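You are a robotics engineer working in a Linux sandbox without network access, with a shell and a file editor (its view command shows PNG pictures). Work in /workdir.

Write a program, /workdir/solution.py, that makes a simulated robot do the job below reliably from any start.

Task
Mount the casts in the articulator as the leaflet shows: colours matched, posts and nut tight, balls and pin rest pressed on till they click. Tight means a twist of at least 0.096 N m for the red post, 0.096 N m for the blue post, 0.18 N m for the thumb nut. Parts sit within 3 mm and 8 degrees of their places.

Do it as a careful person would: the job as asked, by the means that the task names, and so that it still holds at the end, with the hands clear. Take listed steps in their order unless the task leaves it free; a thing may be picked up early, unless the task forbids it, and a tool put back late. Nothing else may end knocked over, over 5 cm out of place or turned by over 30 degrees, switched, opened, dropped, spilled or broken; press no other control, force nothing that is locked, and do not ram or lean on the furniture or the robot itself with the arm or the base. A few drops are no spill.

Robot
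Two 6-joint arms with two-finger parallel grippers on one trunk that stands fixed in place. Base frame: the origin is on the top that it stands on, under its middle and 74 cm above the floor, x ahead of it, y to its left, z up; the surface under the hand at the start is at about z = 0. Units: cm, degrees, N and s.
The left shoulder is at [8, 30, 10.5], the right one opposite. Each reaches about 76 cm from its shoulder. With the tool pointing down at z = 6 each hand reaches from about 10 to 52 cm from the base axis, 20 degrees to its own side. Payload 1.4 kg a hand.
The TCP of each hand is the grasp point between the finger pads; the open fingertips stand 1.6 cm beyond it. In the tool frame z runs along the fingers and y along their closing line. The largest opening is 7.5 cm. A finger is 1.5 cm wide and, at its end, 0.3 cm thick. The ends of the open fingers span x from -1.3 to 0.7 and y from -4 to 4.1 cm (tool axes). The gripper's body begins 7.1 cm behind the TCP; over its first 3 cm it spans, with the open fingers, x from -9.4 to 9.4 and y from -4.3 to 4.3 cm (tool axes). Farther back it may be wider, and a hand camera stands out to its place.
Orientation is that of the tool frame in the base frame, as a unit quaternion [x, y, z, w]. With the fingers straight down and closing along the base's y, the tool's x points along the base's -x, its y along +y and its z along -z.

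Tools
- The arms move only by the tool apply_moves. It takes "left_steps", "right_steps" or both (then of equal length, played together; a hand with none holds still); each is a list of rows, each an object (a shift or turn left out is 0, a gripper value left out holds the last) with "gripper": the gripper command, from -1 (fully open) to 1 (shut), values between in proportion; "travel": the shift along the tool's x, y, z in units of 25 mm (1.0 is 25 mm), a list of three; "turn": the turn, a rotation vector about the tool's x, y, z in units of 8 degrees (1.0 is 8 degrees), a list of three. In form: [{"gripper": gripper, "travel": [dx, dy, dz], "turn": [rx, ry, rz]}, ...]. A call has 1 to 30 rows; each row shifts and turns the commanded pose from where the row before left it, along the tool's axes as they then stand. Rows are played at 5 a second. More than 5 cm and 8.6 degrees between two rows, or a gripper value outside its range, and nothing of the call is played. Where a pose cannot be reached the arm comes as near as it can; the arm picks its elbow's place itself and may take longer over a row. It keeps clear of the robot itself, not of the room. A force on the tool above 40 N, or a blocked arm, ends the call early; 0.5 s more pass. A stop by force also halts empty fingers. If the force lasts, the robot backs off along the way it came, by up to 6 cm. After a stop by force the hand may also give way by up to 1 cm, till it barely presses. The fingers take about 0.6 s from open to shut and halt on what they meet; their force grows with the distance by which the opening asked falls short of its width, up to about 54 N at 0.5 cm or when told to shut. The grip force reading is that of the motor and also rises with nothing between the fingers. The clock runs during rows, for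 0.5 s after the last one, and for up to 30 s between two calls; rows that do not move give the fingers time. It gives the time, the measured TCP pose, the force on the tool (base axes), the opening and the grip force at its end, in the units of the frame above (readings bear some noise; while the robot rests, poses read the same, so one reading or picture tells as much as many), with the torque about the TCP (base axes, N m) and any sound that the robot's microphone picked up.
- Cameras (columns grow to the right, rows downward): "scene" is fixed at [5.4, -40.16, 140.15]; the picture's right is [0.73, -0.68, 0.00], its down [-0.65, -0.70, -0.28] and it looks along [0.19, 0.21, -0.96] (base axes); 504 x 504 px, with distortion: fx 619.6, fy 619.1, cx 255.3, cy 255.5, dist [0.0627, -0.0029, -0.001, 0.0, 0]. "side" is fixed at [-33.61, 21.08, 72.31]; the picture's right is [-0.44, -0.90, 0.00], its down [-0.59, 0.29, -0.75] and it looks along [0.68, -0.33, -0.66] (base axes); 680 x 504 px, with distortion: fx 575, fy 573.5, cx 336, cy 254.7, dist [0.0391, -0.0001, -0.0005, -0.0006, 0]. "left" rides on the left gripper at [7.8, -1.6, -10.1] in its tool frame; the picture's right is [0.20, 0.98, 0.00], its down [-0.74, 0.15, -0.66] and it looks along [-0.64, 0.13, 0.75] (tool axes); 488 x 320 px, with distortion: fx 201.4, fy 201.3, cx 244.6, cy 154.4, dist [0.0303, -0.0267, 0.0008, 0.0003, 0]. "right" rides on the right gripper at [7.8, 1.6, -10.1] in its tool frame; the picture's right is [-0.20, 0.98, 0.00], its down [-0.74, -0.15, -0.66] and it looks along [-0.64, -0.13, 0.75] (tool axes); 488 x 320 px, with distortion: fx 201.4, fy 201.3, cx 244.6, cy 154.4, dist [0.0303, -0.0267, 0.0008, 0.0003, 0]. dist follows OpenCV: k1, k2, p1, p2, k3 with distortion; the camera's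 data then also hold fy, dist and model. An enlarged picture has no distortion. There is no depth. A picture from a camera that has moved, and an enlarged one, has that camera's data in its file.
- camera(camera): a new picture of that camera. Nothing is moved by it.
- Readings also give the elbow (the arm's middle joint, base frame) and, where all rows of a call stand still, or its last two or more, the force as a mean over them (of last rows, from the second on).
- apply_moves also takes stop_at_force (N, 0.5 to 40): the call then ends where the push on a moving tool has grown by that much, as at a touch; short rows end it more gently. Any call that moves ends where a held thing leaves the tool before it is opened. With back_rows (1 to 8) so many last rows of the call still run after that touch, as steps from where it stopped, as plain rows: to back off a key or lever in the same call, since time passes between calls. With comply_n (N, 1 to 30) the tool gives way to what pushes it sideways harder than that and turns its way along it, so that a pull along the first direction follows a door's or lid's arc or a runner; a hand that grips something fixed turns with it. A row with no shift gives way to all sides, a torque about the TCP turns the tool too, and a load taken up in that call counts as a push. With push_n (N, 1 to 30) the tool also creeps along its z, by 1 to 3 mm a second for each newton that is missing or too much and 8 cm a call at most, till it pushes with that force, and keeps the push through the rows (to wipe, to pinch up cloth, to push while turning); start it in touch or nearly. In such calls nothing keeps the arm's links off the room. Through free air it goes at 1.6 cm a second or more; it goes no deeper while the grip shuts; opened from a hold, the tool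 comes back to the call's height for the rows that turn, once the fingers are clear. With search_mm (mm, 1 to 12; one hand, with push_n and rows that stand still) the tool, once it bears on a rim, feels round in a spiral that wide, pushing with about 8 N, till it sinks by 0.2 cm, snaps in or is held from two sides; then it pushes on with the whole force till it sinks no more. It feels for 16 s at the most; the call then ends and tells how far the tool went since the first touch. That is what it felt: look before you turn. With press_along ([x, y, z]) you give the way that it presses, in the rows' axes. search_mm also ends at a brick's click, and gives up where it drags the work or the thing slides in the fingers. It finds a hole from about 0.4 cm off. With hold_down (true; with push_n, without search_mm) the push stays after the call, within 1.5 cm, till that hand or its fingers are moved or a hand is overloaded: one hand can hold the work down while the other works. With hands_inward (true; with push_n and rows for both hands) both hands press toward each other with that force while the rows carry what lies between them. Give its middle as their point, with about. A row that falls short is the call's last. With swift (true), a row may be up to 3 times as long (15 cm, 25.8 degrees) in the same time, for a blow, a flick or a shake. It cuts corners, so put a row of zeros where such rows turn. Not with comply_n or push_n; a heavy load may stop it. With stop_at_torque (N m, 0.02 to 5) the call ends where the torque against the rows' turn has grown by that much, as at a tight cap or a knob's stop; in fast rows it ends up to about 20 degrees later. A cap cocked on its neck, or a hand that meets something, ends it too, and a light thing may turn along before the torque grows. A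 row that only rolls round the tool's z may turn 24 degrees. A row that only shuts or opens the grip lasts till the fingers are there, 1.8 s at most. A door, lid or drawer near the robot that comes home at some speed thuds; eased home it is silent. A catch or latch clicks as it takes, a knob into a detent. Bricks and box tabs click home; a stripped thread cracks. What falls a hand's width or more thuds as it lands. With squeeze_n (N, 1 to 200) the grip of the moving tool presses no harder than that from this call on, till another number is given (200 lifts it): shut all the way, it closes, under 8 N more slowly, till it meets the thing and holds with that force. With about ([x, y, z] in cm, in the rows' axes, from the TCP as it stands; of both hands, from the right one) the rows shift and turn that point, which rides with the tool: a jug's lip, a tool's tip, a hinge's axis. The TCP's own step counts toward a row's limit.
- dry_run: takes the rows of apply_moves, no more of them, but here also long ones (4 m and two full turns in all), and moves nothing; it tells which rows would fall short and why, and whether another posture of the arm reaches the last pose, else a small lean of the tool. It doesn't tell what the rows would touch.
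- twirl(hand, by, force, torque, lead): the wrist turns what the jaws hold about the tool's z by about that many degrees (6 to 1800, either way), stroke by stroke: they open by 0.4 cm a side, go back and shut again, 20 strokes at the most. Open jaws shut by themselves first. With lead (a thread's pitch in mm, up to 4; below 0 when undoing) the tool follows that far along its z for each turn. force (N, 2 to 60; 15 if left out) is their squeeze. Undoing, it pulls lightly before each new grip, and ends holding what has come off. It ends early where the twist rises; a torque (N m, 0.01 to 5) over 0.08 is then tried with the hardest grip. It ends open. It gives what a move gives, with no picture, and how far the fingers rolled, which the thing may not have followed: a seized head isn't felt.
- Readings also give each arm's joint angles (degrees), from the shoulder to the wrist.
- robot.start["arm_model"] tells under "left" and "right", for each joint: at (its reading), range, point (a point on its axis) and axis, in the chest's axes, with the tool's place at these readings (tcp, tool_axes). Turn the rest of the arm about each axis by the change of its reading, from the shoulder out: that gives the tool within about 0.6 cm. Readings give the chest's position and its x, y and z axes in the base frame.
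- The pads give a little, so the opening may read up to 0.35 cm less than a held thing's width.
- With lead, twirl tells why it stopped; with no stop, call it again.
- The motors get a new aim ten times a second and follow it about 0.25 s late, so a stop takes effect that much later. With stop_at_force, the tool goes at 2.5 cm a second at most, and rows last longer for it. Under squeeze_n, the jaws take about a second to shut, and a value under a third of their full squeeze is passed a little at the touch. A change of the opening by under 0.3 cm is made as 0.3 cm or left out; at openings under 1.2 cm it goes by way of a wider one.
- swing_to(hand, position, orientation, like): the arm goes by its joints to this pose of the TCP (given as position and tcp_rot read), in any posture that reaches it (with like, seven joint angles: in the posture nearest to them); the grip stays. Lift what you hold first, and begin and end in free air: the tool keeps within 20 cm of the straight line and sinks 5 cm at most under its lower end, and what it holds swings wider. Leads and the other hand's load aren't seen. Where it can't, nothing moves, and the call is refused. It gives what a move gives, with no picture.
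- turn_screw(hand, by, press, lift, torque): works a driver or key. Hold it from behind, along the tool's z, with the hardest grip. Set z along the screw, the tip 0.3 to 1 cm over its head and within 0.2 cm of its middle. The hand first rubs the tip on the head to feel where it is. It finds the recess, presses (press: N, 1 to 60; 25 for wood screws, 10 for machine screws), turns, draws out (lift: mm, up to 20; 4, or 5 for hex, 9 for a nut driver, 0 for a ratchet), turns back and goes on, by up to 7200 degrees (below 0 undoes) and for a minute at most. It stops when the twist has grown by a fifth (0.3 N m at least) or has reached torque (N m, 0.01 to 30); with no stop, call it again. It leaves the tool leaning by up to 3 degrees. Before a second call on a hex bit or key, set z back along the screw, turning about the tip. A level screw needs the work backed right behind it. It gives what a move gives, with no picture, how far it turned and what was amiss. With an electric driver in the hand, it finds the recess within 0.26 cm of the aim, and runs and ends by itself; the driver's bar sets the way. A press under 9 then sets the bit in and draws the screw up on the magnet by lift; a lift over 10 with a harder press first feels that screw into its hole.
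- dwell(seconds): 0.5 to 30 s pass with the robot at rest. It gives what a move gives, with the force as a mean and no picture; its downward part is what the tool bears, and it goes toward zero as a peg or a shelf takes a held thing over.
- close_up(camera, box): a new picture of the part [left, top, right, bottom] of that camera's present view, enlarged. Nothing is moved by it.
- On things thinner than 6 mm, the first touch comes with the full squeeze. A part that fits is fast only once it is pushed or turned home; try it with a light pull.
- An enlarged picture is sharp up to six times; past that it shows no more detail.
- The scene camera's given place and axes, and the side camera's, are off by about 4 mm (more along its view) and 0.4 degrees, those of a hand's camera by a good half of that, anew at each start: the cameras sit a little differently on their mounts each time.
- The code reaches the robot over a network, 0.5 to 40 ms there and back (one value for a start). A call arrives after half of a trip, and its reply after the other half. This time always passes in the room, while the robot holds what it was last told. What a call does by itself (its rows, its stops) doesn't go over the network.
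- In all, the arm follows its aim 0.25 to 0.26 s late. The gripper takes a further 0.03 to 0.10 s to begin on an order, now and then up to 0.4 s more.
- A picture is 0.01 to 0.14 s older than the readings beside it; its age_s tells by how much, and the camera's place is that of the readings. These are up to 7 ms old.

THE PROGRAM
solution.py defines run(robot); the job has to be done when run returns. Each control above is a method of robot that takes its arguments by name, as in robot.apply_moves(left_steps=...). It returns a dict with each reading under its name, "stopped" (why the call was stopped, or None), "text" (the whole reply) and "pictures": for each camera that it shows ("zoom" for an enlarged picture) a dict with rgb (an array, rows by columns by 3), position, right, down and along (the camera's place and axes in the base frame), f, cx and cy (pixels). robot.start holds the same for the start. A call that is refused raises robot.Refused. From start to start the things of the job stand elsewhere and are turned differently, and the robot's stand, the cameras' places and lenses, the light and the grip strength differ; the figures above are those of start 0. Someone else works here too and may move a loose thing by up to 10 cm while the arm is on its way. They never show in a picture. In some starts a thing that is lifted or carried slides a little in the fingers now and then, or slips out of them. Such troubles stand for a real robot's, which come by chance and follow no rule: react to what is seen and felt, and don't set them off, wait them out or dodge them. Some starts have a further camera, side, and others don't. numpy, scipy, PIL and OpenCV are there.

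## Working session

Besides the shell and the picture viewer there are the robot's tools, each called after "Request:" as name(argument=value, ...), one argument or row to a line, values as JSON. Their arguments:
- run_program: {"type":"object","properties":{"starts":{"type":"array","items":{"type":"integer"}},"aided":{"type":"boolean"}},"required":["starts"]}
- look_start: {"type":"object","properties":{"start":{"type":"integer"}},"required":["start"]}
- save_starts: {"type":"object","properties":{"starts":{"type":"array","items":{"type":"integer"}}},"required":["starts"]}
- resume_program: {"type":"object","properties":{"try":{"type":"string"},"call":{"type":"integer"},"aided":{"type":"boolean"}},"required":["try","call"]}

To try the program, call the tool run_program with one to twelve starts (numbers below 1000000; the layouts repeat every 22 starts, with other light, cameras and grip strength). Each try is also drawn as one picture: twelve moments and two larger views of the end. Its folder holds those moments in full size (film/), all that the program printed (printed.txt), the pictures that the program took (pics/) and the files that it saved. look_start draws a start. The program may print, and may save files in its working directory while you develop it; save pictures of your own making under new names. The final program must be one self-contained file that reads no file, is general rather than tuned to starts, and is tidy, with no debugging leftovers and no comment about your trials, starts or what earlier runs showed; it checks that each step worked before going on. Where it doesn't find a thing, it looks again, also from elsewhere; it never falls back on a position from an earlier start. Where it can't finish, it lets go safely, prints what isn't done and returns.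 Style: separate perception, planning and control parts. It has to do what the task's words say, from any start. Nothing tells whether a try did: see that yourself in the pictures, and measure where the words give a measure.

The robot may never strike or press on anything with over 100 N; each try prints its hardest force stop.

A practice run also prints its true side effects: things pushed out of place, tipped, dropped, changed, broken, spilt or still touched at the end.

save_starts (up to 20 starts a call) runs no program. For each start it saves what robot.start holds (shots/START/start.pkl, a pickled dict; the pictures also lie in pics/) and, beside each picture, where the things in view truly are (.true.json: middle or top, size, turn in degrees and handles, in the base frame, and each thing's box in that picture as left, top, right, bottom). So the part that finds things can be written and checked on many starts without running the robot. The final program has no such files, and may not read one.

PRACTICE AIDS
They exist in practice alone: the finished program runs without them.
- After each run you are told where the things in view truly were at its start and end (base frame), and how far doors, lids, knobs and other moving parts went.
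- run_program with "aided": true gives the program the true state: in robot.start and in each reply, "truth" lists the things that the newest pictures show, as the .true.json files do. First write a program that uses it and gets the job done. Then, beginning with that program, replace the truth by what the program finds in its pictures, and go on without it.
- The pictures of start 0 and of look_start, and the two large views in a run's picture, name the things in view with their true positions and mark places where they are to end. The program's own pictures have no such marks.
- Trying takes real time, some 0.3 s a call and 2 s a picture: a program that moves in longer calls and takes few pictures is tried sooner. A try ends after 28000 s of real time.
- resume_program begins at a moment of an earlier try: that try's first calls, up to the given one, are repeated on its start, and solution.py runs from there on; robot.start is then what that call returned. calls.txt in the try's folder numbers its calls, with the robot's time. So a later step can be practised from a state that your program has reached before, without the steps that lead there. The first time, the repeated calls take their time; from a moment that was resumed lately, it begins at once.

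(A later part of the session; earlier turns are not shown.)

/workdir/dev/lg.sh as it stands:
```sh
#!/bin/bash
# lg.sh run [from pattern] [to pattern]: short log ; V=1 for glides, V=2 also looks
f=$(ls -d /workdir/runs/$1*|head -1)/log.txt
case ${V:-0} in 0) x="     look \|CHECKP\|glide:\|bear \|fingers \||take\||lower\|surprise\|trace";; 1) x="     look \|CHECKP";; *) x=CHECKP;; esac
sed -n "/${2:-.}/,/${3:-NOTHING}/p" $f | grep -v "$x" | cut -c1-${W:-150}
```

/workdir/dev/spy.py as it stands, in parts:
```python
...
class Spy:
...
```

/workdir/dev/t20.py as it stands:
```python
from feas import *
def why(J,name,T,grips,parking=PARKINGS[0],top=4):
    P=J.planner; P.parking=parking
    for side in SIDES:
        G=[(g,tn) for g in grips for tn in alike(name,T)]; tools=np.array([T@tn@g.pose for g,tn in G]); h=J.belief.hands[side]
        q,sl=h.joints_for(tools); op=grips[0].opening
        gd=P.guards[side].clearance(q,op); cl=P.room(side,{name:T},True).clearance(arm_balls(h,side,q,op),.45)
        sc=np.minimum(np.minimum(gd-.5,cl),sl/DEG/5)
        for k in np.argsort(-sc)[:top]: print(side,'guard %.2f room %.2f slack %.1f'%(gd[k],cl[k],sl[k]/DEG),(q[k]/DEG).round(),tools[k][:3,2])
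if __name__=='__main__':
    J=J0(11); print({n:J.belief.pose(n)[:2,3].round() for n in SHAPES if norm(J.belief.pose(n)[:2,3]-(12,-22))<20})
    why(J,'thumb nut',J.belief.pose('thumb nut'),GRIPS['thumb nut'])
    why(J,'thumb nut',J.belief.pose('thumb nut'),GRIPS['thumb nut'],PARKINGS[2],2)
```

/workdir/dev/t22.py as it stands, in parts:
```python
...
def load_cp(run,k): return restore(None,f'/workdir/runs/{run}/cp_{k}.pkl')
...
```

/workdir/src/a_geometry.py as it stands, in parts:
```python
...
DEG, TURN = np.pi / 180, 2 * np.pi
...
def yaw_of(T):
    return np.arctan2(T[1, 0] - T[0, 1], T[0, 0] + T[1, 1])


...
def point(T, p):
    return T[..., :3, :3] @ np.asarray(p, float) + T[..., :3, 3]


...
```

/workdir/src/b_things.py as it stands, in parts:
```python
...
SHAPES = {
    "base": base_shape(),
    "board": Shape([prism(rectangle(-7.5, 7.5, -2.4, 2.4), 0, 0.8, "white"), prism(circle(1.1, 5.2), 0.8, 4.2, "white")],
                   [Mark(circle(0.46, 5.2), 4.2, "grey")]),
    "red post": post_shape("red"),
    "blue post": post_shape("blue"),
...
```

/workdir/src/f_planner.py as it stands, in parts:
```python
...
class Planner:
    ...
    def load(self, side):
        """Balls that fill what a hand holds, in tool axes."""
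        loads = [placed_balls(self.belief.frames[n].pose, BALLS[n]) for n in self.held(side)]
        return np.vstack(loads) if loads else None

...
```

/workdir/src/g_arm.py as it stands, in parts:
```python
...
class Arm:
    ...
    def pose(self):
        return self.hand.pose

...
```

View /workdir/pics/m1.png

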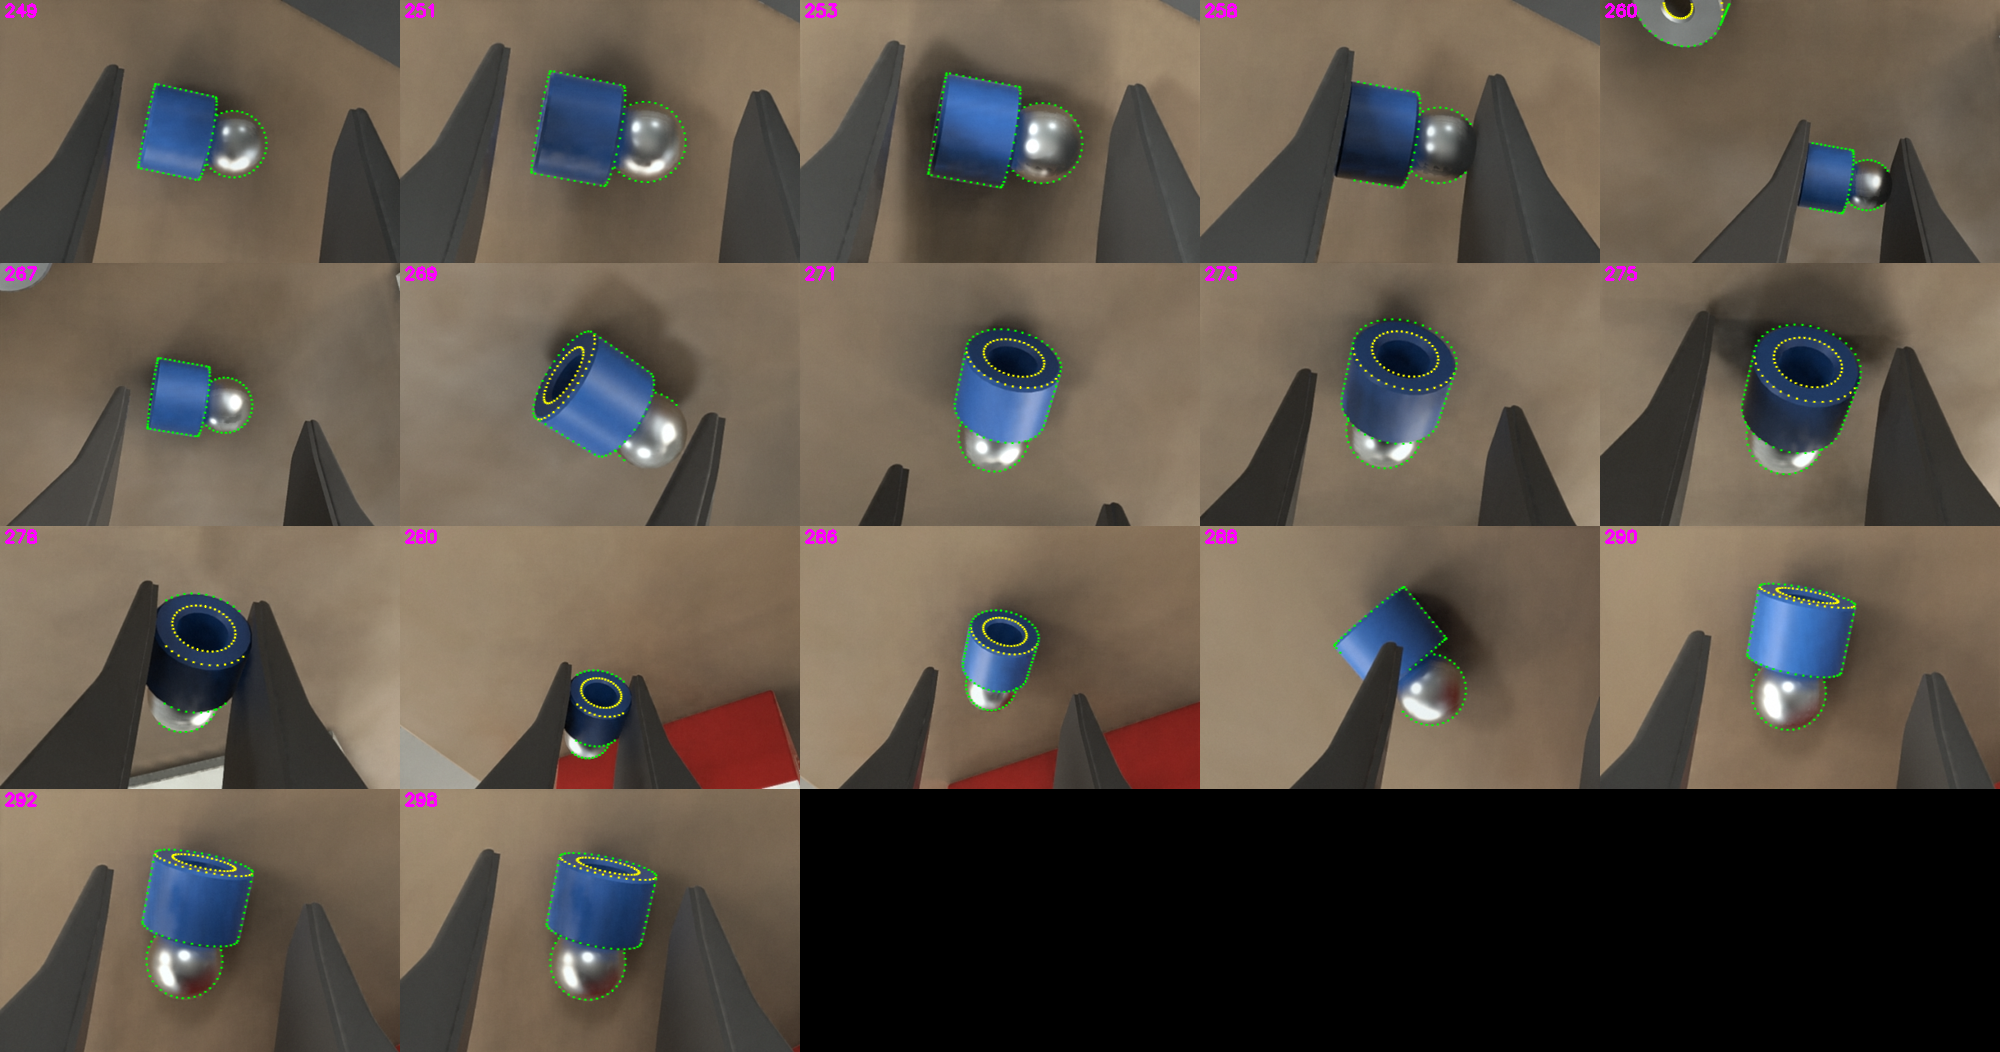

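```bash
cd /workdir && sed -n '292,304p' runs/045_start176/calls.txt | cut -c1-260; cat dev/t22.py | head -30; cat dev/spy.py | head -90
```

```text
292 462.0 s close_up
293 463.0 s apply_moves
294 463.9 s apply_moves
295 464.8 s apply_moves
296 465.7 s apply_moves
297 466.7 s apply_moves
298 466.7 s close_up
299 467.7 s apply_moves
300 468.6 s apply_moves
301 469.7 s apply_moves
302 470.6 s apply_moves
303 471.5 s apply_moves
304 473.0 s apply_moves
from t20 import *
class NoRobot: start=None
def load_cp(run,k): return restore(None,f'/workdir/runs/{run}/cp_{k}.pkl')
if __name__=='__main__':
    job=load_cp('035_start4',11); J=job.bench; b=J.belief
    for n in ('upper arm','leaflet'): T=b.pose(n); print(n,T[:3,3],yaw_of(T)/DEG)
    print([ (t['name'],t['centre'],t['yaw'],t['size']) for t in Spy.truth.values() if t['name']=='leaflet'])
    why(J,'upper arm',b.pose('upper arm'),GRIPS['upper arm']+OFF_CENTRE_GRIPS['upper arm'])
    s=STEPS[11]; print('seat'); why(J,'upper arm',J.seat(s),GRIPS['upper arm'])
    for side in SIDES: print(side,J.planner.grip_costs(side,'upper arm',GRIPS['upper arm'],J.seat(s),s.entry+.7)[0])
# ---- dev harness
import pickle, time, os, json, sys, types
np.set_printoptions(precision=2,suppress=True,linewidth=200)
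LONG={'base':'articulator base','beam':'cross beam','green plate':'green mounting plate','orange plate':'orange mounting plate','red ball':'red hinge ball','blue ball':'blue hinge ball','board':'parts board','putty tub':'putty base tub'}
SHORT={v:k for k,v in LONG.items()}
U6=np.r_[1,1,1,DEG,DEG,DEG]
class Spy:
    n=0; t=0; truth={}; pics=0
    def __init__(s,robot): s.__dict__['r']=robot; s.__dict__['start']=robot.start; s.__dict__['Refused']=robot.Refused; Spy.note(robot.start)
    def proxy(s,start): s.__dict__['start']=start; return s
    @staticmethod
    def note(r):
        Spy.t=r.get('time_s',Spy.t)
        for t in r.get('truth') or []: Spy.truth[SHORT.get(t['name'],t['name'])]=t
    def __getattr__(s,name):
        def f(**k):
            Spy.n+=1; r=getattr(s.r,name)(**k); Spy.note(r)
            extra={a:b for a,b in r.items() if not(a.startswith(('left_','right_','chest')) or a in('text','pictures','time_s','truth') or 'joints allow' in a or b is None)}
            if extra and name not in('camera','close_up'): log('    >',name,extra)
            return r
        return f
def log(*a):
    with open('log.txt','a') as f: print(f'[{Spy.n} {Spy.t:.0f}s]',*a,file=f)
def truth_pose(n,t=None):
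    t=t or Spy.truth[n]; R=rot(t['yaw']*DEG*Z)
    if t['tilt']>45: R=R@rot(90*DEG*Y)
    return pose(np.array(t['centre'])-R@SHAPES[n].centre,R)
def overlay(pic,items,others=(),up=2):
    im=cv2.resize(pic.rgb[:,:,::-1].astype(np.uint8),None,fx=up,fy=up,interpolation=cv2.INTER_CUBIC)
    for k,(s,T) in enumerate(items):
        o=visible_outline(pic,s,T,items[:k]+items[k+1:]+list(others))
        for p,r in zip(o.pixels,o.rim): cv2.circle(im,tuple(np.round(((p+.5)*up-.5)*16).astype(int)),9,(0,255,0) if r else (0,255,255),-1,cv2.LINE_AA,4)
    return im
_study=Eyes.study
def study(self,picture,camera,names):
    _reg(); os.makedirs('looks',exist_ok=True); b=self.belief; fr=camera+' camera'
    state=pickle.dumps((b,self.openings,self.viewpoints)); before={n:b.relative(n,fr)[0] for n in b.frames if n in SHAPES}
    t=time.process_time(); fits=_study(self,picture,camera,names); t=time.process_time()-t
    log(f'    look {camera[0]}',' | '.join(f"{n} m{f.match:.2f} l{f.length:.0f} d{norm(point(f.pose,SHAPES[n].centre)-point(before[n],SHAPES[n].centre)):.2f}" for n,f in fits.items() if n in names or n=='base'))
    back=inverse(b.pose(fr))
    cv2.imwrite(f'looks/{Spy.n:04d}.png',picture.rgb[:,:,::-1].astype(np.uint8))
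    pickle.dump(dict(state=state,camera=camera,names=names,fits=fits,focal=picture.focal,centre=picture.centre,read=picture.read_pose,truth=dict(Spy.truth),hands=self.arms_in(camera),after={n:back@b.pose(n) for n in before}),open(f'looks/{Spy.n:04d}.pkl','wb'))
    return fits
Eyes.study=study
def _reg():
    m=types.ModuleType('sol'); m.__dict__.update(globals()); sys.modules['sol']=m
    for v in list(globals().values()):
        if isinstance(v,type) and v.__module__ in(__name__,'sol'): v.__module__='sol'
class Pk(pickle.Pickler):
    def persistent_id(s,o): return 'robot' if isinstance(o,Spy) else None
def checkpoint(job,tag):
    _reg()
    for l in job.bench.eyes.lenses.values(): l._gradients={}
    Pk(open(f'cp_{tag}.pkl','wb')).dump((job,Spy.n,Spy.truth)); log('CHECKPOINT',tag,'call',Spy.n)
def restore(robot,path):
    _reg()
    u=type('U',(pickle.Unpickler,),{'persistent_load':lambda s,p:robot})(open(path,'rb'))
    job,Spy.n,Spy.truth=u.load(); return job
def seed_from_truth(job,start):
    import glob
    for f in glob.glob(f'/workdir/shots/{start}/pics/*.true.json'):
        for t in json.load(open(f))['things']: Spy.truth.setdefault(SHORT.get(t['name'],t['name']),t)
    a,b=(np.array(Spy.truth[n]['centre']) for n in('red post','blue post'))
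    Spy.truth.setdefault('board',dict(centre=[b[0],b[1],2.1],yaw=np.arctan2(*(b-a)[1::-1])/DEG,tilt=0))
    for n,T in pickle.load(open('/workdir/dev/scenery.pkl','rb'))[start%22].items():
        if n in SCENERY and n not in Spy.truth: job.belief.put(n,None,T,spread(.1,.1))
    for n,t in Spy.truth.items():
        if n=='leaflet': job.belief.put(n,None,flat_pose(*t['centre'][:2],t['yaw']*DEG)@pose((0,-1.9,0))@stances(n)[0],spread(.1,.1))
        elif n in SHAPES:
            T=truth_pose(n); T[2,3]={'red post':.8,'blue post':.8,'incisal pin':1.2}.get(n,.9 if t['tilt']>45 else 0)
            A=adjoint(inverse(pose((0,0,0),T[:3,:3])))
            job.belief.put(n,None,T,A@spread((.2,.2,.01),(.1,.1,0 if n in ROUND_PARTS and t['tilt']<45 else 1.5))@A.T+(spread(0,(2,2,0)) if n=='incisal pin' else 0))
        else: job.planner.obstacles.append((flat_pose(*t['centre'][:2],t['yaw']*DEG,t['centre'][2]),np.array(t['size'])/2+1,0))
def fresh(robot,path,done):
    """a new Bench from the truth kept in a checkpoint; the first `done` steps are mounted"""
    restore(robot,path); J=Bench(robot.proxy(start_of(start_number()))); seed_from_truth(J,start_number())
    for s in STEPS[:done]: J.belief.put(s.name,'base',pose(s.seat),spread(.05,(.5,.5,.5*(s.name not in ROUND_PARTS))))
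    for a in J.arms.values(): a.call('dwell',seconds=.5); a.lose_aim()
    return J
def start_of(n): return pickle.load(open(f'/workdir/shots/{n}/start.pkl','rb'))
def start_number():
    n=int(os.getcwd().split('start')[-1].split('_')[0]); return {6:50,7:51}.get(n%22,n%22)
def errs(job,*names):
    for n in names:
        t=Spy.truth[n]; T=job.belief.pose(n)
        log('  truth',n,t['centre'],'yaw',t['yaw'],'tilt',t['tilt'],t.get('foot_top_z'),'belief',point(T,SHAPES[n].centre),'yaw %.1f tilt %.1f'%(yaw_of(T)/DEG,np.arccos(min(1,T[2,2]))/DEG))
def state(arm,tag=''):
    r=arm.reading; s=arm.side
    log(' ',tag,'pos',arm.pose[:3,3],'aim-read',arm.aim[:3,3]-reading_pose(r,s)[:3,3],'F',arm.force,'T',r[s+'_wrist_torque'],'w',arm.opening,'gf',r[s+'_gripper_force'],'q',(arm.hand.joints/DEG).round(0))
_reg()
```

```bash
cd /workdir/dev && cat > t64.py <<'EOF'
from t22 import *
job=load_cp('045_start176',3); J=job.bench; b=J.belief
for n in SHAPES:
    T=b.pose(n); t=Spy.truth.get(n)
    print(n,point(T,SHAPES[n].centre),'%.0f'%(yaw_of(T)/DEG), t and (t['centre'],t['yaw'],t['size']))
for k in (286,292,298,310,314,320):
    d=pickle.load(open(f'/workdir/runs/045_start176/looks/{k:04d}.pkl','rb'))
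    bb=pickle.loads(d['state'])[0]; h=bb.hands['left']
    print(k,h.pose[:3,3],h.pose[:3,2],h.joints/DEG,[ (n,d['truth'][n]['centre'],d['truth'][n]['yaw']) for n in ('wax box','blue ball') if n in d['truth']], bb.pose('wax box')[:3,3])
EOF
python3 t64.py; ls /workdir/runs/045_start176 | head -30; grep -n "search\|gone" /workdir/runs/045_start176/log.txt | head -20 | cut -c1-200
```

```text
base [ 28.16 -14.21   1.5 ] 132 ([28.3, -14.1, 1.4], 132.0, [14.8, 16.3, 2.7])
board [11.05  2.56  2.1 ] -42 ([11.2, 2.7, 2.1], -42.0, [15.0, 4.8, 4.2])
red post [ 27.11 -22.62   5.91] -13 ([27.3, -22.5, 5.9], -13.0, [1.8, 1.8, 8.8])
blue post [ 19.68 -14.5    5.9 ] -71 ([19.8, -14.4, 5.9], -73.0, [1.8, 1.8, 8.8])
beam [ 23.37 -18.54   8.78] 133 ([23.5, -18.5, 8.8], 133.0, [13.6, 2.2, 1.0])
red ball [36.39 -2.96  0.87] -34 ([36.5, -2.9, 0.9], -45.0, [1.8, 1.8, 2.6])
blue ball [12.87 23.38  0.87] 108 ([12.9, 23.7, 0.9], 106.0, [1.8, 1.8, 2.6])
green plate [ 32.11 -31.48   0.8 ] 88 ([32.3, -31.3, 0.8], 88.0, [5.6, 5.6, 1.6])
pin rest [ -3.13 -16.6    0.56] -153 ([-3.0, -16.5, 0.6], -21.0, [3.0, 3.0, 1.2])
lower cast [ 43.3  -34.93   1.88] -36 ([43.5, -34.8, 1.9], -36.0, [6.7, 5.7, 3.7])
wax bite [ 54.18 -38.09   0.48] 24 ([54.3, -37.9, 0.5], 23.0, [6.7, 5.3, 1.0])
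upper cast [ 40.31 -20.75   2.12] -39 ([40.5, -20.6, 2.2], -38.0, [6.7, 5.7, 4.3])
orange plate [ 50.65 -27.43   1.5 ] -54 ([50.8, -27.2, 1.5], -53.0, [5.6, 5.6, 3.0])
upper arm [25.57 13.81  0.79] 46 ([25.6, 13.9, 0.8], 46.0, [13.6, 15.0, 1.6])
incisal pin [14.76 -0.87  7.04] -42 ([14.9, -0.8, 7.0], -42.0, [1.4, 1.4, 11.6])
thumb nut [ 65.58 -39.42   0.78] -42 ([65.7, -39.3, 0.8], 62.0, [2.8, 2.8, 1.6])
leaflet [56.96 -1.76 11.95] -53 None
wax box [   0.    0. -998.] 0 ([26.2, 43.1, 2.0], -50.0, [18.0, 9.0, 4.0])
putty tub [   0.      0.   -996.25] 0 None
286 [34.71 31.69  4.54] [-0.01  0.15 -0.99] [ -7.25   5.87 115.67  56.69  98.85  81.97] [('wax box', [26.2, 43.1, 2.0], -50.0), ('blue ball', [34.9, 32.9, 0.9], 180.0)] [    0.     0. -1000.]
292 [34.8  32.62  3.62] [ 0.   -0.34 -0.94] [-23.91  16.12 112.83  58.11  71.86  63.97] [('wax box', [26.1, 43.1, 2.0], -50.0), ('blue ball', [34.9, 32.9, 0.9], 180.0)] [    0.     0. -1000.]
298 [35.05 32.49  3.25] [ 0.02 -0.35 -0.94] [-23.89  16.39 113.6   56.35  70.99  64.15] [('wax box', [26.1, 43.1, 1.9], -50.0), ('blue ball', [34.9, 32.9, 0.9], 180.0)] [    0.     0. -1000.]
310 [37.47 34.3   2.58] [-0.06 -0.49 -0.87] [-27.8   22.56 109.04  64.96  66.39 111.4 ] [('wax box', [25.9, 43.1, 2.0], -50.0), ('blue ball', [37.1, 33.2, 0.9], 4.0)] [    0.     0. -1000.]
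314 [34.39 32.41  4.44] [-0.   -0.56 -0.83] [-29.26  22.01 109.94  64.53  61.56  60.34] [('wax box', [25.9, 43.1, 2.0], -51.0), ('blue ball', [35.3, 33.0, 0.9], -177.0)] [    0.     0. -1000.]
320 [34.39 32.76  3.38] [ 0.01 -0.51 -0.86] [-28.71  21.33 111.78  61.05  63.46  60.62] [('wax box', [25.9, 43.1, 2.0], -51.0), ('blue ball', [35.3, 33.0, 0.9], -177.0)] [    0.     0. -1000.]
calls.txt
cp_0.pkl
cp_1.pkl
cp_2.pkl
cp_3.pkl
film
film.png
log.txt
looks
pics
printed.txt
solution.py
3:[15 0s]    search scene 16 lost ['green plate', 'lower cast', 'wax box', 'putty tub']
6:[24 33s]    search scene 4 lost ['wax box', 'putty tub']
323:[359 519s]    search left 1 lost ['blue ball']
371:[391 547s]    search left 1 lost ['blue ball']
406:[416 573s]    search left 1 lost []
```

```bash
cd /workdir
cat dev/x8.py; V=1 W=150 dev/lg.sh 046 | grep -v surprise | head -100
```

```text
def run(robot):
    n=int(os.getcwd().split('start')[-1].split('_')[0])
    job=restore(Spy(robot),{181:'/workdir/runs/045_start181/cp_4.pkl'}[n]); B=job.bench; step=STEPS[len(job.done)]; name=step.name
    try:
        try: B.fetch(step)
        except Trouble as e: job.recover(step,e,False); B.fetch(step)
        arm=B.use(B.leg.side); turn=flat_pose(0,0,yaw_of(inverse(B.seat(step))@B.leg.goal)); goal=lambda: B.seat(step)@turn
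        B.go_over(arm,B.tool_for(name,goal()),step.entry); B.watch_base(arm,step)
        arm.glide(B.tool_for(name,shifted(goal(),(step.entry+.7)*Z))); B.watch_base(arm,step)
        log('tool z',arm.pose[:3,2])
        for aside in [(0,0),(.12,0),(-.12,0),(0,.12),(0,-.12),(.2,0),(-.2,0),(0,.2),(0,-.2),(0,0),(.3,0),(0,.3),(0,0)]:
            aside=np.r_[aside,0]
            B.line_up(arm,name,step.onto,lambda:shifted(goal(),aside),step.entry+.3)
            at=B.belief.frames[name].pose[:3,3]; T=B.tool_for(name,shifted(goal(),aside+(step.entry-.2)*Z)); out=[]
            arm.glide(T,.3,learn=False)
            for f in (0,2,4,6,8):
                if f: arm.bear_down(T,at,f)
                B.loosen_in_hand(name,.02,.5); B.watch(arm,name,step.onto); t=Spy.truth[name]
                out.append(f"{f}N h{B.height(name,goal):.2f} ({t['foot_top_z'][0]},{t['tilt']}) F{arm.force[2]:.0f}")
                if B.height(name,goal)<.55: break
            log('PUSH',aside[:2],' | '.join(out),'xy',(B.belief.pose(name)[:3,3]-goal()[:3,3])[:2],arm.reading.get('heard'))
            arm.glide(shifted(arm.pose,(step.entry+.5-B.height(name,goal))*Z),.3,learn=False)
    except Exception: log('CRASH',traceback.format_exc())
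[289 452s]    plan leg(right grip(tilt -90) [19.09 -6.91  0.89] c3.4 relay) -14.999999999999998
[290 456s] take right red ball grip(tilt -90)
[297 468s]    search right 1 lost []
[297 468s] |||TROUBLE in sight : the red ball lies otherwise than was thought @ ['sight']
[297 468s] recover red ball the red ball lies otherwise than was thought False
[298 470s]    astray 42.56 -8.04 107.0
[299 471s]    fingers 4.45 0.0 {}
[300 473s]    plan leg(right grip(tilt -80) [19.09 -6.91  0.89] c4.9 relay) -14.999999999999998
[300 473s] take right red ball grip(tilt -80)
[309 482s]   truth red ball [-2.6, -21.5, 0.9] yaw 116.0 tilt 90 [-0.4, 2.2] belief [ -2.02 -21.3    0.93] yaw -156.3 tilt 96.7
[310 484s]    fingers 1.71 30.4 {'squeeze_n': 35}
[312 485s]    in hand [-0.03  0.    0.11  1.78 -0.12  0.32]
[312 485s] |set_down right red ball .
[317 494s]    glide: miss [0.07 0.13 0.24] F [-0.1  0.8  2.7] (-0.4, 85)
[318 495s]    glide: miss [0.13 0.16 0.58] F [1.5 4.3 5.3] (-0.4, 85)
[318 495s]   truth red ball [20.2, -6.0, 1.0] yaw -40.0 tilt 85 [-0.4, 2.4] belief [20.18 -5.81  0.92] yaw 44.8 tilt 89.6
[319 496s]    fingers 3.12 0.0 {}
[321 497s]   truth red ball [20.2, -6.0, 0.9] yaw -44.0 tilt 90 [-0.4, 2.2] belief [20.13 -5.88  0.89] yaw 44.7 tilt 90.0
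[321 497s]    plan leg(left grip(tilt -60) [30.44  7.84  9.31] c5.2 last) -14.999999999999998
[322 501s] take left red ball grip(tilt -60)
[331 510s]   truth red ball [20.2, -6.0, 0.9] yaw -44.0 tilt 90 [-0.4, 2.2] belief [20.12 -5.9   0.89] yaw 45.2 tilt 90.0
[332 511s]    fingers 1.71 30.1 {'squeeze_n': 35}
[334 512s]    in hand [-0.04 -0.01 -0.04  0.11  0.46 -1.37]
[338 518s] tool z [ 0.75 -0.42 -0.5 ]
[343 521s]    = red ball: true xy [-0.14  0.15] z [10.6, 13.3] yaw 92 tilt 4 | belief [-0.08 -0.01  1.31] yaw 139.4 tilt 0.8
[344 522s]    glide: miss [0.01 0.06 0.01] F [ 0.5 -0.6  0.8] (10.1, 3)
[346 524s]    bear 2 [-0.08  0.03 -0.11] [ 2.8 -4.9  2.3]
[348 525s]    bear 4 [-0.15  0.03 -0.22] [ 2.  -1.9  0.8]
[350 526s]    bear 6 [-0.19 -0.01 -0.41] [ 2.6 -1.8  4.4]
[351 526s] PUSH [0 0] 0N h0.85 (10.1,3) F1 | 2N h0.68 (9.9,3) F2 | 4N h0.64 (9.9,3) F1 | 6N h0.46 (9.7,4) F4 xy [-0.11  0.03] None
[352 527s]    glide: miss [0.06 0.09 0.2 ] F [ 2.1 -2.2  0.9] (10.8, 4)
[360 532s]    = red ball: true xy [-0.14  0.15] z [10.5, 13.2] yaw 92 tilt 3 | belief [-0.11  0.01  1.23] yaw 139.4 tilt 0.3
[361 533s]    glide: miss [0.06 0.   0.04] F [-3.8  1.   4.9] (10.1, 3)
[363 534s]    bear 2 [-0.02  0.06  0.01] [ 0.7 -0.4  2.7]
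[365 535s]    bear 4 [-0.12 -0.01 -0.06] [-1.5  0.2  5.1]
[367 536s]    bear 6 [-0.22  0.04 -0.18] [ 2.1 -2.4  3.8]
[369 537s]    bear 8 [-0.28  0.07 -0.73] [ 0.6 -2.3  2.5]
[370 537s] PUSH [0.12 0.  ] 0N h0.89 (10.1,3) F5 | 2N h0.83 (10.1,3) F3 | 4N h0.81 (10.1,3) F5 | 6N h0.68 (9.9,3) F4 | 8N h0.15 (9.4,3) F2 xy [-0.11  
[371 539s]    glide: miss [ 0.02 -0.04  0.09] F [ 1.4  1.6 -4. ] (10.6, 3)
[378 543s]    = red ball: true xy [0.05 0.11] z [10.5, 13.1] yaw 91 tilt 3 | belief [ 0.11 -0.05  1.19] yaw 139.1 tilt 0.3
[379 544s]    glide: miss [-0.01 -0.04 -0.02] F [2.  0.6 2.9] (10.1, 2)
[381 545s]    bear 2 [-0.02  0.03 -0.15] [ 0.5 -1.8  0.9]
[383 546s]    bear 4 [-0.04 -0.01 -0.21] [ 1.7 -0.8  3.3]
[385 547s]    bear 6 [-0.11  0.06 -0.58] [ 4.4  0.6 -0.1]
[386 547s] PUSH [-0.12  0.  ] 0N h0.80 (10.1,2) F3 | 2N h0.73 (10.0,3) F1 | 4N h0.59 (9.8,3) F3 | 6N h0.31 (9.5,3) F-0 xy [-0.17  0.06] None
[387 549s]    glide: miss [0.05 0.06 0.15] F [ 0.6  1.  -1.5] (10.7, 3)
[394 552s]    = red ball: true xy [0.03 0.01] z [10.5, 13.2] yaw 92 tilt 2 | belief [ 0.03 -0.13  1.3 ] yaw 139.4 tilt 0.3
[395 553s]    glide: miss [ 0.01 -0.05 -0.04] F [-2.3  0.4  0.4] (10.0, 3)
[397 554s]    bear 2 [-0.07 -0.09 -0.14] [-0.3 -1.3 -1. ]
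[399 556s]    bear 4 [-0.13 -0.1  -0.34] [ 2.5 -2.2  2.3]
[400 556s] PUSH [0.   0.12] 0N h0.77 (10.0,3) F0 | 2N h0.67 (9.9,3) F-1 | 4N h0.51 (9.8,3) F2 xy [-0.08  0.05] None
[401 557s]    glide: miss [0.06 0.01 0.1 ] F [ 0.5 -1.1 -1.7] (10.7, 3)
[407 560s]    = red ball: true xy [0.07 0.21] z [10.4, 13.1] yaw 92 tilt 3 | belief [0.04 0.08 1.18] yaw 139.7 tilt 0.3
[408 561s]    glide: miss [ 0.08 -0.01  0.1 ] F [-1.8 -0.8  2.3] (10.2, 2)
[410 562s]    bear 2 [-0.02  0.1  -0.04] [-0.4  0.2  2.4]
[412 563s]    bear 4 [-0.1   0.17 -0.29] [ 2.2 -2.6  1.8]
[414 564s]    bear 6 [-0.17  0.16 -0.65] [ 3.6 -1.8  3.5]
[415 564s] PUSH [ 0.   -0.12] 0N h0.93 (10.2,2) F2 | 2N h0.77 (10.0,3) F2 | 4N h0.56 (9.8,3) F2 | 6N h0.23 (9.5,3) F4 xy [-0.12  0.04] None
[416 566s]    glide: miss [0.07 0.02 0.25] F [ 1.7 -1.2  0.1] (10.8, 4)
[421 568s]    = red ball: true xy [-0.14  0.15] z [10.5, 13.2] yaw 92 tilt 3 | belief [-0.16  0.    1.27] yaw 139.5 tilt 0.2
[422 569s]    glide: miss [ 0.02 -0.03  0.15] F [-2.9  0.5  3.5] (10.2, 2)
[424 570s]    bear 2 [-0.03  0.    0.11] [ 0.7 -2.3  5.1]
[426 571s]    bear 4 [-0.1   0.04 -0.02] [-0.6 -0.8  4.9]
[428 572s]    bear 6 [-0.14  0.01 -0.03] [-0.6  0.1  7. ]
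[430 574s]    bear 8 [-0.17 -0.04 -0.02] [-2.2  0.6  8.3]
[431 574s] PUSH [0.2 0. ] 0N h0.97 (10.2,2) F4 | 2N h0.91 (10.2,2) F5 | 4N h0.86 (10.1,3) F5 | 6N h0.84 (10.1,2) F7 | 8N h0.84 (10.1,2) F8 xy [ 0.09 -
[432 575s]    glide: miss [0.06 0.06 0.14] F [ 0.2 -1.3 -0.9] (10.7, 3)
[441 580s]    = red ball: true xy [ 0.13 -0.01] z [10.5, 13.2] yaw 92 tilt 3 | belief [ 0.18 -0.08  1.29] yaw 139.6 tilt 0.1
[442 581s]    glide: miss [ 0.06 -0.1   0.08] F [0.4 0.6 1.1] (10.2, 2)
[444 582s]    bear 2 [ 0.03 -0.03  0.06] [ 1.6 -0.2  1.7]
[446 583s]    bear 4 [ 0.03  0.01 -0.07] [1.  1.8 1.7]
[448 584s]    bear 6 [ 0.03 -0.02  0.  ] [ 0.9 -1.3  6.4]
[450 586s]    bear 8 [ 0.01  0.03 -0.08] [ 1.6 -1.   7.2]
[451 586s] PUSH [-0.2  0. ] 0N h0.92 (10.2,2) F1 | 2N h0.86 (10.1,2) F2 | 4N h0.84 (10.1,2) F2 | 6N h0.84 (10.1,2) F6 | 8N h0.80 (10.1,2) F7 xy [-0.13
[452 587s]    glide: miss [-0.05 -0.09  0.1 ] F [-0.6 -0.2 -4. ] (10.6, 3)
[459 590s]    = red ball: true xy [-0.08 -0.07] z [10.5, 13.2] yaw 92 tilt 3 | belief [-0.07 -0.21  1.29] yaw 139.4 tilt 0.2
[460 592s]    glide: miss [-0.02 -0.08  0.05] F [ 3.1 -0.9  3.6] (10.1, 2)
[462 593s]    bear 2 [-0.07 -0.13 -0.01] [-1.2  1.8 -2.5]
[464 594s]    bear 4 [-0.13 -0.11 -0.36] [ 0.5 -1.5  0.2]
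[465 594s] PUSH [0.  0.2] 0N h0.88 (10.1,2) F4 | 2N h0.81 (10.1,2) F-2 | 4N h0.52 (9.8,3) F0 xy [-0.1   0.06] None
[466 595s]    glide: miss [0.02 0.06 0.05] F [ 0.  -0.4 -1.4] (10.7, 3)
[478 602s]    = red ball: true xy [-0.03  0.23] z [10.5, 13.2] yaw 92 tilt 2 | belief [-0.01  0.14  1.29] yaw 139.5 tilt 0.2
[479 603s]    glide: miss [-0.   -0.02  0.12] F [-0.4  0.7  3.5] (10.2, 2)
[481 604s]    bear 2 [-0.02 -0.05  0.13] [-0.2  1.1  3.5]
[483 605s]    bear 4 [-0.1   0.25 -0.22] [ 1.3 -0.5  2. ]
[485 606s]    bear 6 [-0.16  0.25 -0.7 ] [ 5.1 -2.4  2.4]
[486 606s] PUSH [ 0.  -0.2] 0N h0.95 (10.2,2) F4 | 2N h0.94 (10.2,2) F4 | 4N h0.61 (9.9,3) F2 | 6N h0.16 (9.4,3) F2 xy [-0.12  0.05] None
[487 608s]    glide: miss [0.11 0.08 0.13] F [ 0.5 -1.5 -3.3] (10.7, 3)
[494 612s]    = red ball: true xy [0.05 0.11] z [10.5, 13.2] yaw 91 tilt 3 | belief [0.05 0.04 1.24] yaw 139.1 tilt 0.4
[495 613s]    glide: miss [ 0.   -0.07 -0.  ] F [-0.7  1.3  2.5] (10.1, 2)
[497 614s]    bear 2 [-0.05  0.03 -0.19] [ 0.5 -1.6  1.6]
[499 615s]    bear 4 [-0.08  0.02 -0.29] [ 1.1 -1.2  1.5]
[501 616s]    bear 6 [-0.1   0.05 -0.43] [ 3.4 -3.7  3. ]
[502 616s] PUSH [0 0] 0N h0.82 (10.1,2) F2 | 2N h0.61 (9.9,3) F2 | 4N h0.56 (9.8,3) F2 | 6N h0.43 (9.7,3) F3 xy [-0.07  0.03] None
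[503 618s]    glide: miss [0.06 0.02 0.1 ] F [-0.4 -0.6 -2.9] (10.7, 3)
[512 622s]    = red ball: true xy [-0.46  0.11] z [10.7, 13.3] yaw 92 tilt 2 | belief [-0.37  0.02  1.42] yaw 139.5 tilt 0.3
[513 623s]    glide: miss [ 0.04 -0.07  0.17] F [-0.6 -1.3  2.7] (10.2, 2)
[515 624s]    bear 2 [-0.04 -0.16  0.14] [ 0.1 -0.7  3.7]
[517 626s]    bear 4 [-0.06 -0.18  0.16] [-0.9 -0.8  2.9]
[519 627s]    bear 6 [-0.1  -0.16  0.09] [-1.8  0.8  7.3]
```

```bash
cd /workdir && python3 dev/t60.py 040,045 ball 2>&1 | head -60; python3 - <<'EOF'
import pickle
d=pickle.load(open('/workdir/dev/scenery.pkl','rb'))
for k in sorted(d): print(k,{n:tuple(T[:2,3].round(0)) for n,T in d[k].items() if n!='board'})
EOF
```

```text
040_start0 295 r blue ball tilt 55 pecks 2  off [0.   0.04] tilt 1 0.3
040_start0 340 r red ball tilt 70 pecks 2  off [0.04 0.  ] tilt 4 0.5
040_start11 271 l blue ball tilt 60 pecks 5  off [ 0.04 -0.14] tilt 1 0.7
040_start11 348 r red ball tilt 60 pecks 1  off [ 0.06 -0.08] tilt 1 0.6
040_start13 314 l blue ball tilt 70 pecks 3  off [-0.06  0.04] tilt 2 0.1
040_start13 392 r red ball tilt -70 pecks 1  off [ 0.06 -0.14] tilt 0 0.3
040_start17 334 r blue ball tilt -60 pecks 2  off [ 0.14 -0.06] tilt 1 0.1
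040_start17 387 l red ball tilt 60 pecks 1  off [0.04 0.01] tilt 1 0.7
040_start18 353 l blue ball tilt -70 pecks 1  off [-0.13  0.01] tilt 0 0.2
040_start18 418 r red ball tilt -55 pecks 1  off [0.04 0.03] tilt 1 0.6
040_start20 320 r blue ball tilt -70 pecks 16 BAD off [-0.02 -0.03] tilt 1 0.1
040_start20 463 r blue ball tilt -70 pecks 1  off [-0.08 -0.09] tilt 1 0.2
040_start20 508 r red ball tilt -70 pecks 1  off [-0.04  0.05] tilt 0 0.1
040_start21 279 l blue ball tilt 55 pecks 1  off [0.05 0.08] tilt 0 0.1
040_start21 358 l red ball tilt 60 pecks 2  off [0.   0.01] tilt 0 0.4
040_start25 317 l blue ball tilt -70 pecks 9  off [0.07 0.09] tilt 0 0.2
040_start25 427 l red ball tilt 70 pecks 5  off [0.01 0.02] tilt 1 0.1
040_start27 294 r blue ball tilt 55 pecks 2  off [-0.04 -0.05] tilt 0 0.1
040_start27 377 r red ball tilt -70 pecks 2  off [-0.02  0.03] tilt 1 0.2
045_start177 321 l blue ball tilt -70 pecks 6  off [-0.31 -0.05] tilt 0 0.1
045_start177 448 r red ball tilt -70 pecks 1  off [-0.01 -0.03] tilt 1 0.3
045_start179 416 r blue ball tilt -70 pecks 16 BAD off [0.09 0.16] tilt 8 0.2
045_start179 569 r blue ball tilt -70 pecks 16 BAD off [0.2  0.31] tilt 6 0.2
045_start179 743 r blue ball tilt -70 pecks 16 BAD off [0.19 0.2 ] tilt 6 0.3
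045_start179 875 r blue ball tilt -70 pecks 16 BAD off [0.11 0.18] tilt 6 0.3
045_start179 1044 r blue ball tilt -70 pecks 16 BAD off [0.09 0.14] tilt 6 0.1
045_start180 298 l blue ball tilt 60 pecks 1  off [ 0.02 -0.1 ] tilt 0 0.2
045_start181 259 l blue ball tilt -70 pecks 1  off [ 0.08 -0.08] tilt 0 0.3
045_start181 314 r red ball tilt -70 pecks 16 BAD off [-0.03 -0.08] tilt 0 0.2
045_start181 494 r red ball tilt -70 pecks 16 BAD off [-0.24 -0.13] tilt 1 0.2
045_start181 631 r red ball tilt -70 pecks 2  off [-0.02  0.03] tilt 2 0.4
045_start187 266 l blue ball tilt 60 pecks 5  off [ 0.03 -0.13] tilt 4 1.1
045_start187 351 r red ball tilt 60 pecks 1  off [0.06 0.03] tilt 1 0.3
045_start190 259 l blue ball tilt -70 pecks 1  off [ 0.08 -0.07] tilt 0 0.5
045_start190 304 l red ball tilt 60 pecks 4  off [-0.01  0.13] tilt 3 0.9
045_start194 298 l blue ball tilt 55 pecks 1  off [-0.   -0.06] tilt 0 0.3
045_start194 411 r red ball tilt 50 pecks 1  off [0.03 0.  ] tilt 0 0.3
0 {'leaflet': (np.float64(52.0), np.float64(-7.0)), 'wax box': (np.float64(26.0), np.float64(43.0)), 'putty tub': (np.float64(88.0), np.float64(-20.0))}
1 {'leaflet': (np.float64(49.0), np.float64(-11.0)), 'putty tub': (np.float64(63.0), np.float64(-51.0))}
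2 {'leaflet': (np.float64(40.0), np.float64(-3.0))}
3 {'leaflet': (np.float64(42.0), np.float64(-5.0)), 'wax box': (np.float64(90.0), np.float64(21.0)), 'putty tub': (np.float64(26.0), np.float64(-40.0))}
4 {'leaflet': (np.float64(41.0), np.float64(-0.0)), 'wax box': (np.float64(86.0), np.float64(24.0)), 'putty tub': (np.float64(22.0), np.float64(-37.0))}
5 {'leaflet': (np.float64(43.0), np.float64(-6.0)), 'wax box': (np.float64(82.0), np.float64(14.0))}
6 {'leaflet': (np.float64(40.0), np.float64(-2.0)), 'wax box': (np.float64(86.0), np.float64(24.0)), 'putty tub': (np.float64(22.0), np.float64(-37.0))}
7 {'leaflet': (np.float64(47.0), np.float64(3.0)), 'putty tub': (np.float64(87.0), np.float64(-21.0))}
8 {'leaflet': (np.float64(43.0), np.float64(-6.0)), 'wax box': (np.float64(86.0), np.float64(17.0)), 'putty tub': (np.float64(22.0), np.float64(-44.0))}
9 {'leaflet': (np.float64(41.0), np.float64(-0.0)), 'wax box': (np.float64(87.0), np.float64(24.0))}
10 {'leaflet': (np.float64(40.0), np.float64(-11.0)), 'wax box': (np.float64(87.0), np.float64(15.0))}
11 {'leaflet': (np.float64(48.0), np.float64(5.0)), 'wax box': (np.float64(86.0), np.float64(23.0)), 'putty tub': (np.float64(22.0), np.float64(-38.0))}
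12 {'leaflet': (np.float64(48.0), np.float64(-0.0)), 'wax box': (np.float64(64.0), np.float64(48.0)), 'putty tub': (np.float64(62.0), np.float64(-40.0))}
13 {'leaflet': (np.float64(51.0), np.float64(8.0)), 'wax box': (np.float64(64.0), np.float64(57.0)), 'putty tub': (np.float64(62.0), np.float64(-31.0))}
14 {'leaflet': (np.float64(46.0), np.float64(-3.0)), 'wax box': (np.float64(86.0), np.float64(16.0)), 'putty tub': (np.float64(22.0), np.float64(-45.0))}
15 {'leaflet': (np.float64(45.0), np.float64(1.0)), 'wax box': (np.float64(86.0), np.float64(23.0)), 'putty tub': (np.float64(22.0), np.float64(-38.0))}
16 {'leaflet': (np.float64(48.0), np.float64(-12.0)), 'putty tub': (np.float64(62.0), np.float64(-50.0))}
17 {'leaflet': (np.float64(48.0), np.float64(5.0)), 'wax box': (np.float64(65.0), np.float64(57.0)), 'putty tub': (np.float64(62.0), np.float64(-31.0))}
18 {'leaflet': (np.float64(50.0), np.float64(0.0))}
19 {'leaflet': (np.float64(49.0), np.float64(4.0)), 'wax box': (np.float64(63.0), np.float64(48.0)), 'putty tub': (np.float64(61.0), np.float64(-40.0))}
20 {'leaflet': (np.float64(46.0), np.float64(-4.0)), 'wax box': (np.float64(85.0), np.float64(17.0)), 'putty tub': (np.float64(22.0), np.float64(-44.0))}
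21 {'leaflet': (np.float64(42.0), np.float64(-8.0)), 'wax box': (np.float64(86.0), np.float64(16.0)), 'putty tub': (np.float64(22.0), np.float64(-45.0))}
```

```bash
cd /workdir && python3 dev/t60.py 036,038,040,045 "" 2>&1 | grep -v ball | awk '{n=$4" "$5; if($4=="beam")n="beam"; for(i=1;i<=NF;i++) if($i=="pecks"){p=$(i+1); if($(i+2)=="BAD")p=p"B"}; a[n]=a[n]" "p} END{for(k in a) print k":"a[k]}'; cat dev/t60.py
```

```text
red post: 1 1 1 1 1 1 1 1 1 1 1 1 1 1 1 1 1 1 1 1 1 1 1 1 1 1 1 1 1 1 1 1 1 1 1
wax bite: 1 1 1 1 1 1 1 1 1 1 1 1 1 1 16B 1 1 2 3 1 1 1 1 1 16B 5 1 1
pin rest: 3 2 1 1 2 2 1 1 1 1 1 1 1 1 1 1 1 1 1 1 1 2 1 2 16B 6 1 1 1 2
beam: 1 1 1 1 1 1 1 1 1 1 1 2 1 1 1 1 1 1 1 1 1 2 1 1 1 1 1 1 1 1 1 1 1 1
thumb nut: 1 1 1 1 2 2 1 1 1 7 1 1 1 1 1 1 1 1 1 1 2 1 1
orange plate: 1 1 1 1 1 1 1 1 1 1 1 1 1 1 1 1 1 1 1 1 1 1 1 1
green plate: 1 1 1 1 1 1 1 1 2 1 1 1 1 1 1 1 1 1 1 1 16B 16B 1 2 1 1 1 1 1 1
blue post: 1 1 1 1 1 1 1 1 1 1 1 1 1 1 1 1 1 1 1 1 1 1 1 1 1 1 1 1 1 1 1 1 1 1 1
incisal pin: 1 1 1 1 1 1 1 1 2 1 1 1 1 1 1 1 1 1 1 1 1 1 1 1
upper cast: 1 1 1 1 1 1 1 1 1 1 1 1 1 1 1 1 1 1 1 1 1 1 1 1
lower cast: 6 1 1 1 1 2 1 1 11 1 1 2 1 1 2 1 1 2 1 2 1 2 2 1 1 1 1 1
upper arm: 1 1 1 1 1 1 1 1 1 1 1 1 1 1 1 1 1 1 1 1 1 1 1 1
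"""t60.py RUNS pattern: per 'lower' episode: grip, pecks, first/last true-belief offsets"""
import sys,glob,re,numpy as np
pat=sys.argv[2]
for run in sorted(sum((glob.glob(f'/workdir/runs/{r}*_start*') for r in sys.argv[1].split(',')),[])):
    try: L=open(run+'/log.txt').read().split('\n')
    except OSError: continue
    grip=None; ep=None; out=[]
    for l in L:
        m=re.search(r'\|take (\w+) (.*) grip\((.*)\)',l)
        if m: grip=m[3]
        m=re.search(r'\|lower (\w+) (.*) \.',l)
        if m:
            ep=dict(name=m[2],side=m[1],grip=grip,eq=[],sank=[],call=l.split()[0][1:],bad=False); out.append(ep)
        if ep is None: continue
        m=re.search(r'= (.*): true xy \[(.*?)\].*tilt (\S+) \| belief \[(.*?)\] yaw \S+ tilt (\S+)',l)
        if m and m[1]==ep['name']:
            t=np.array(m[2].split(),float); b=np.array(m[4].split(),float)[:2]; ep['eq'].append((t-b,m[3],m[5]))
        m=re.search(r'sank to (\S+)',l)
        if m: ep['sank'].append(float(m[1]))
        if 'does not go on' in l and 'TROUBLE' in l: ep['bad']=True
    for ep in out:
        if re.search(pat,ep['name']) and ep['eq']:
            e=ep['eq'][0]
            print(run.split('/')[-1],ep['call'],ep['side'][0],ep['name'],ep['grip'],'pecks',len(ep['sank']),'BAD' if ep['bad'] else '','off',np.round(e[0],2),'tilt',e[1],e[2])
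```

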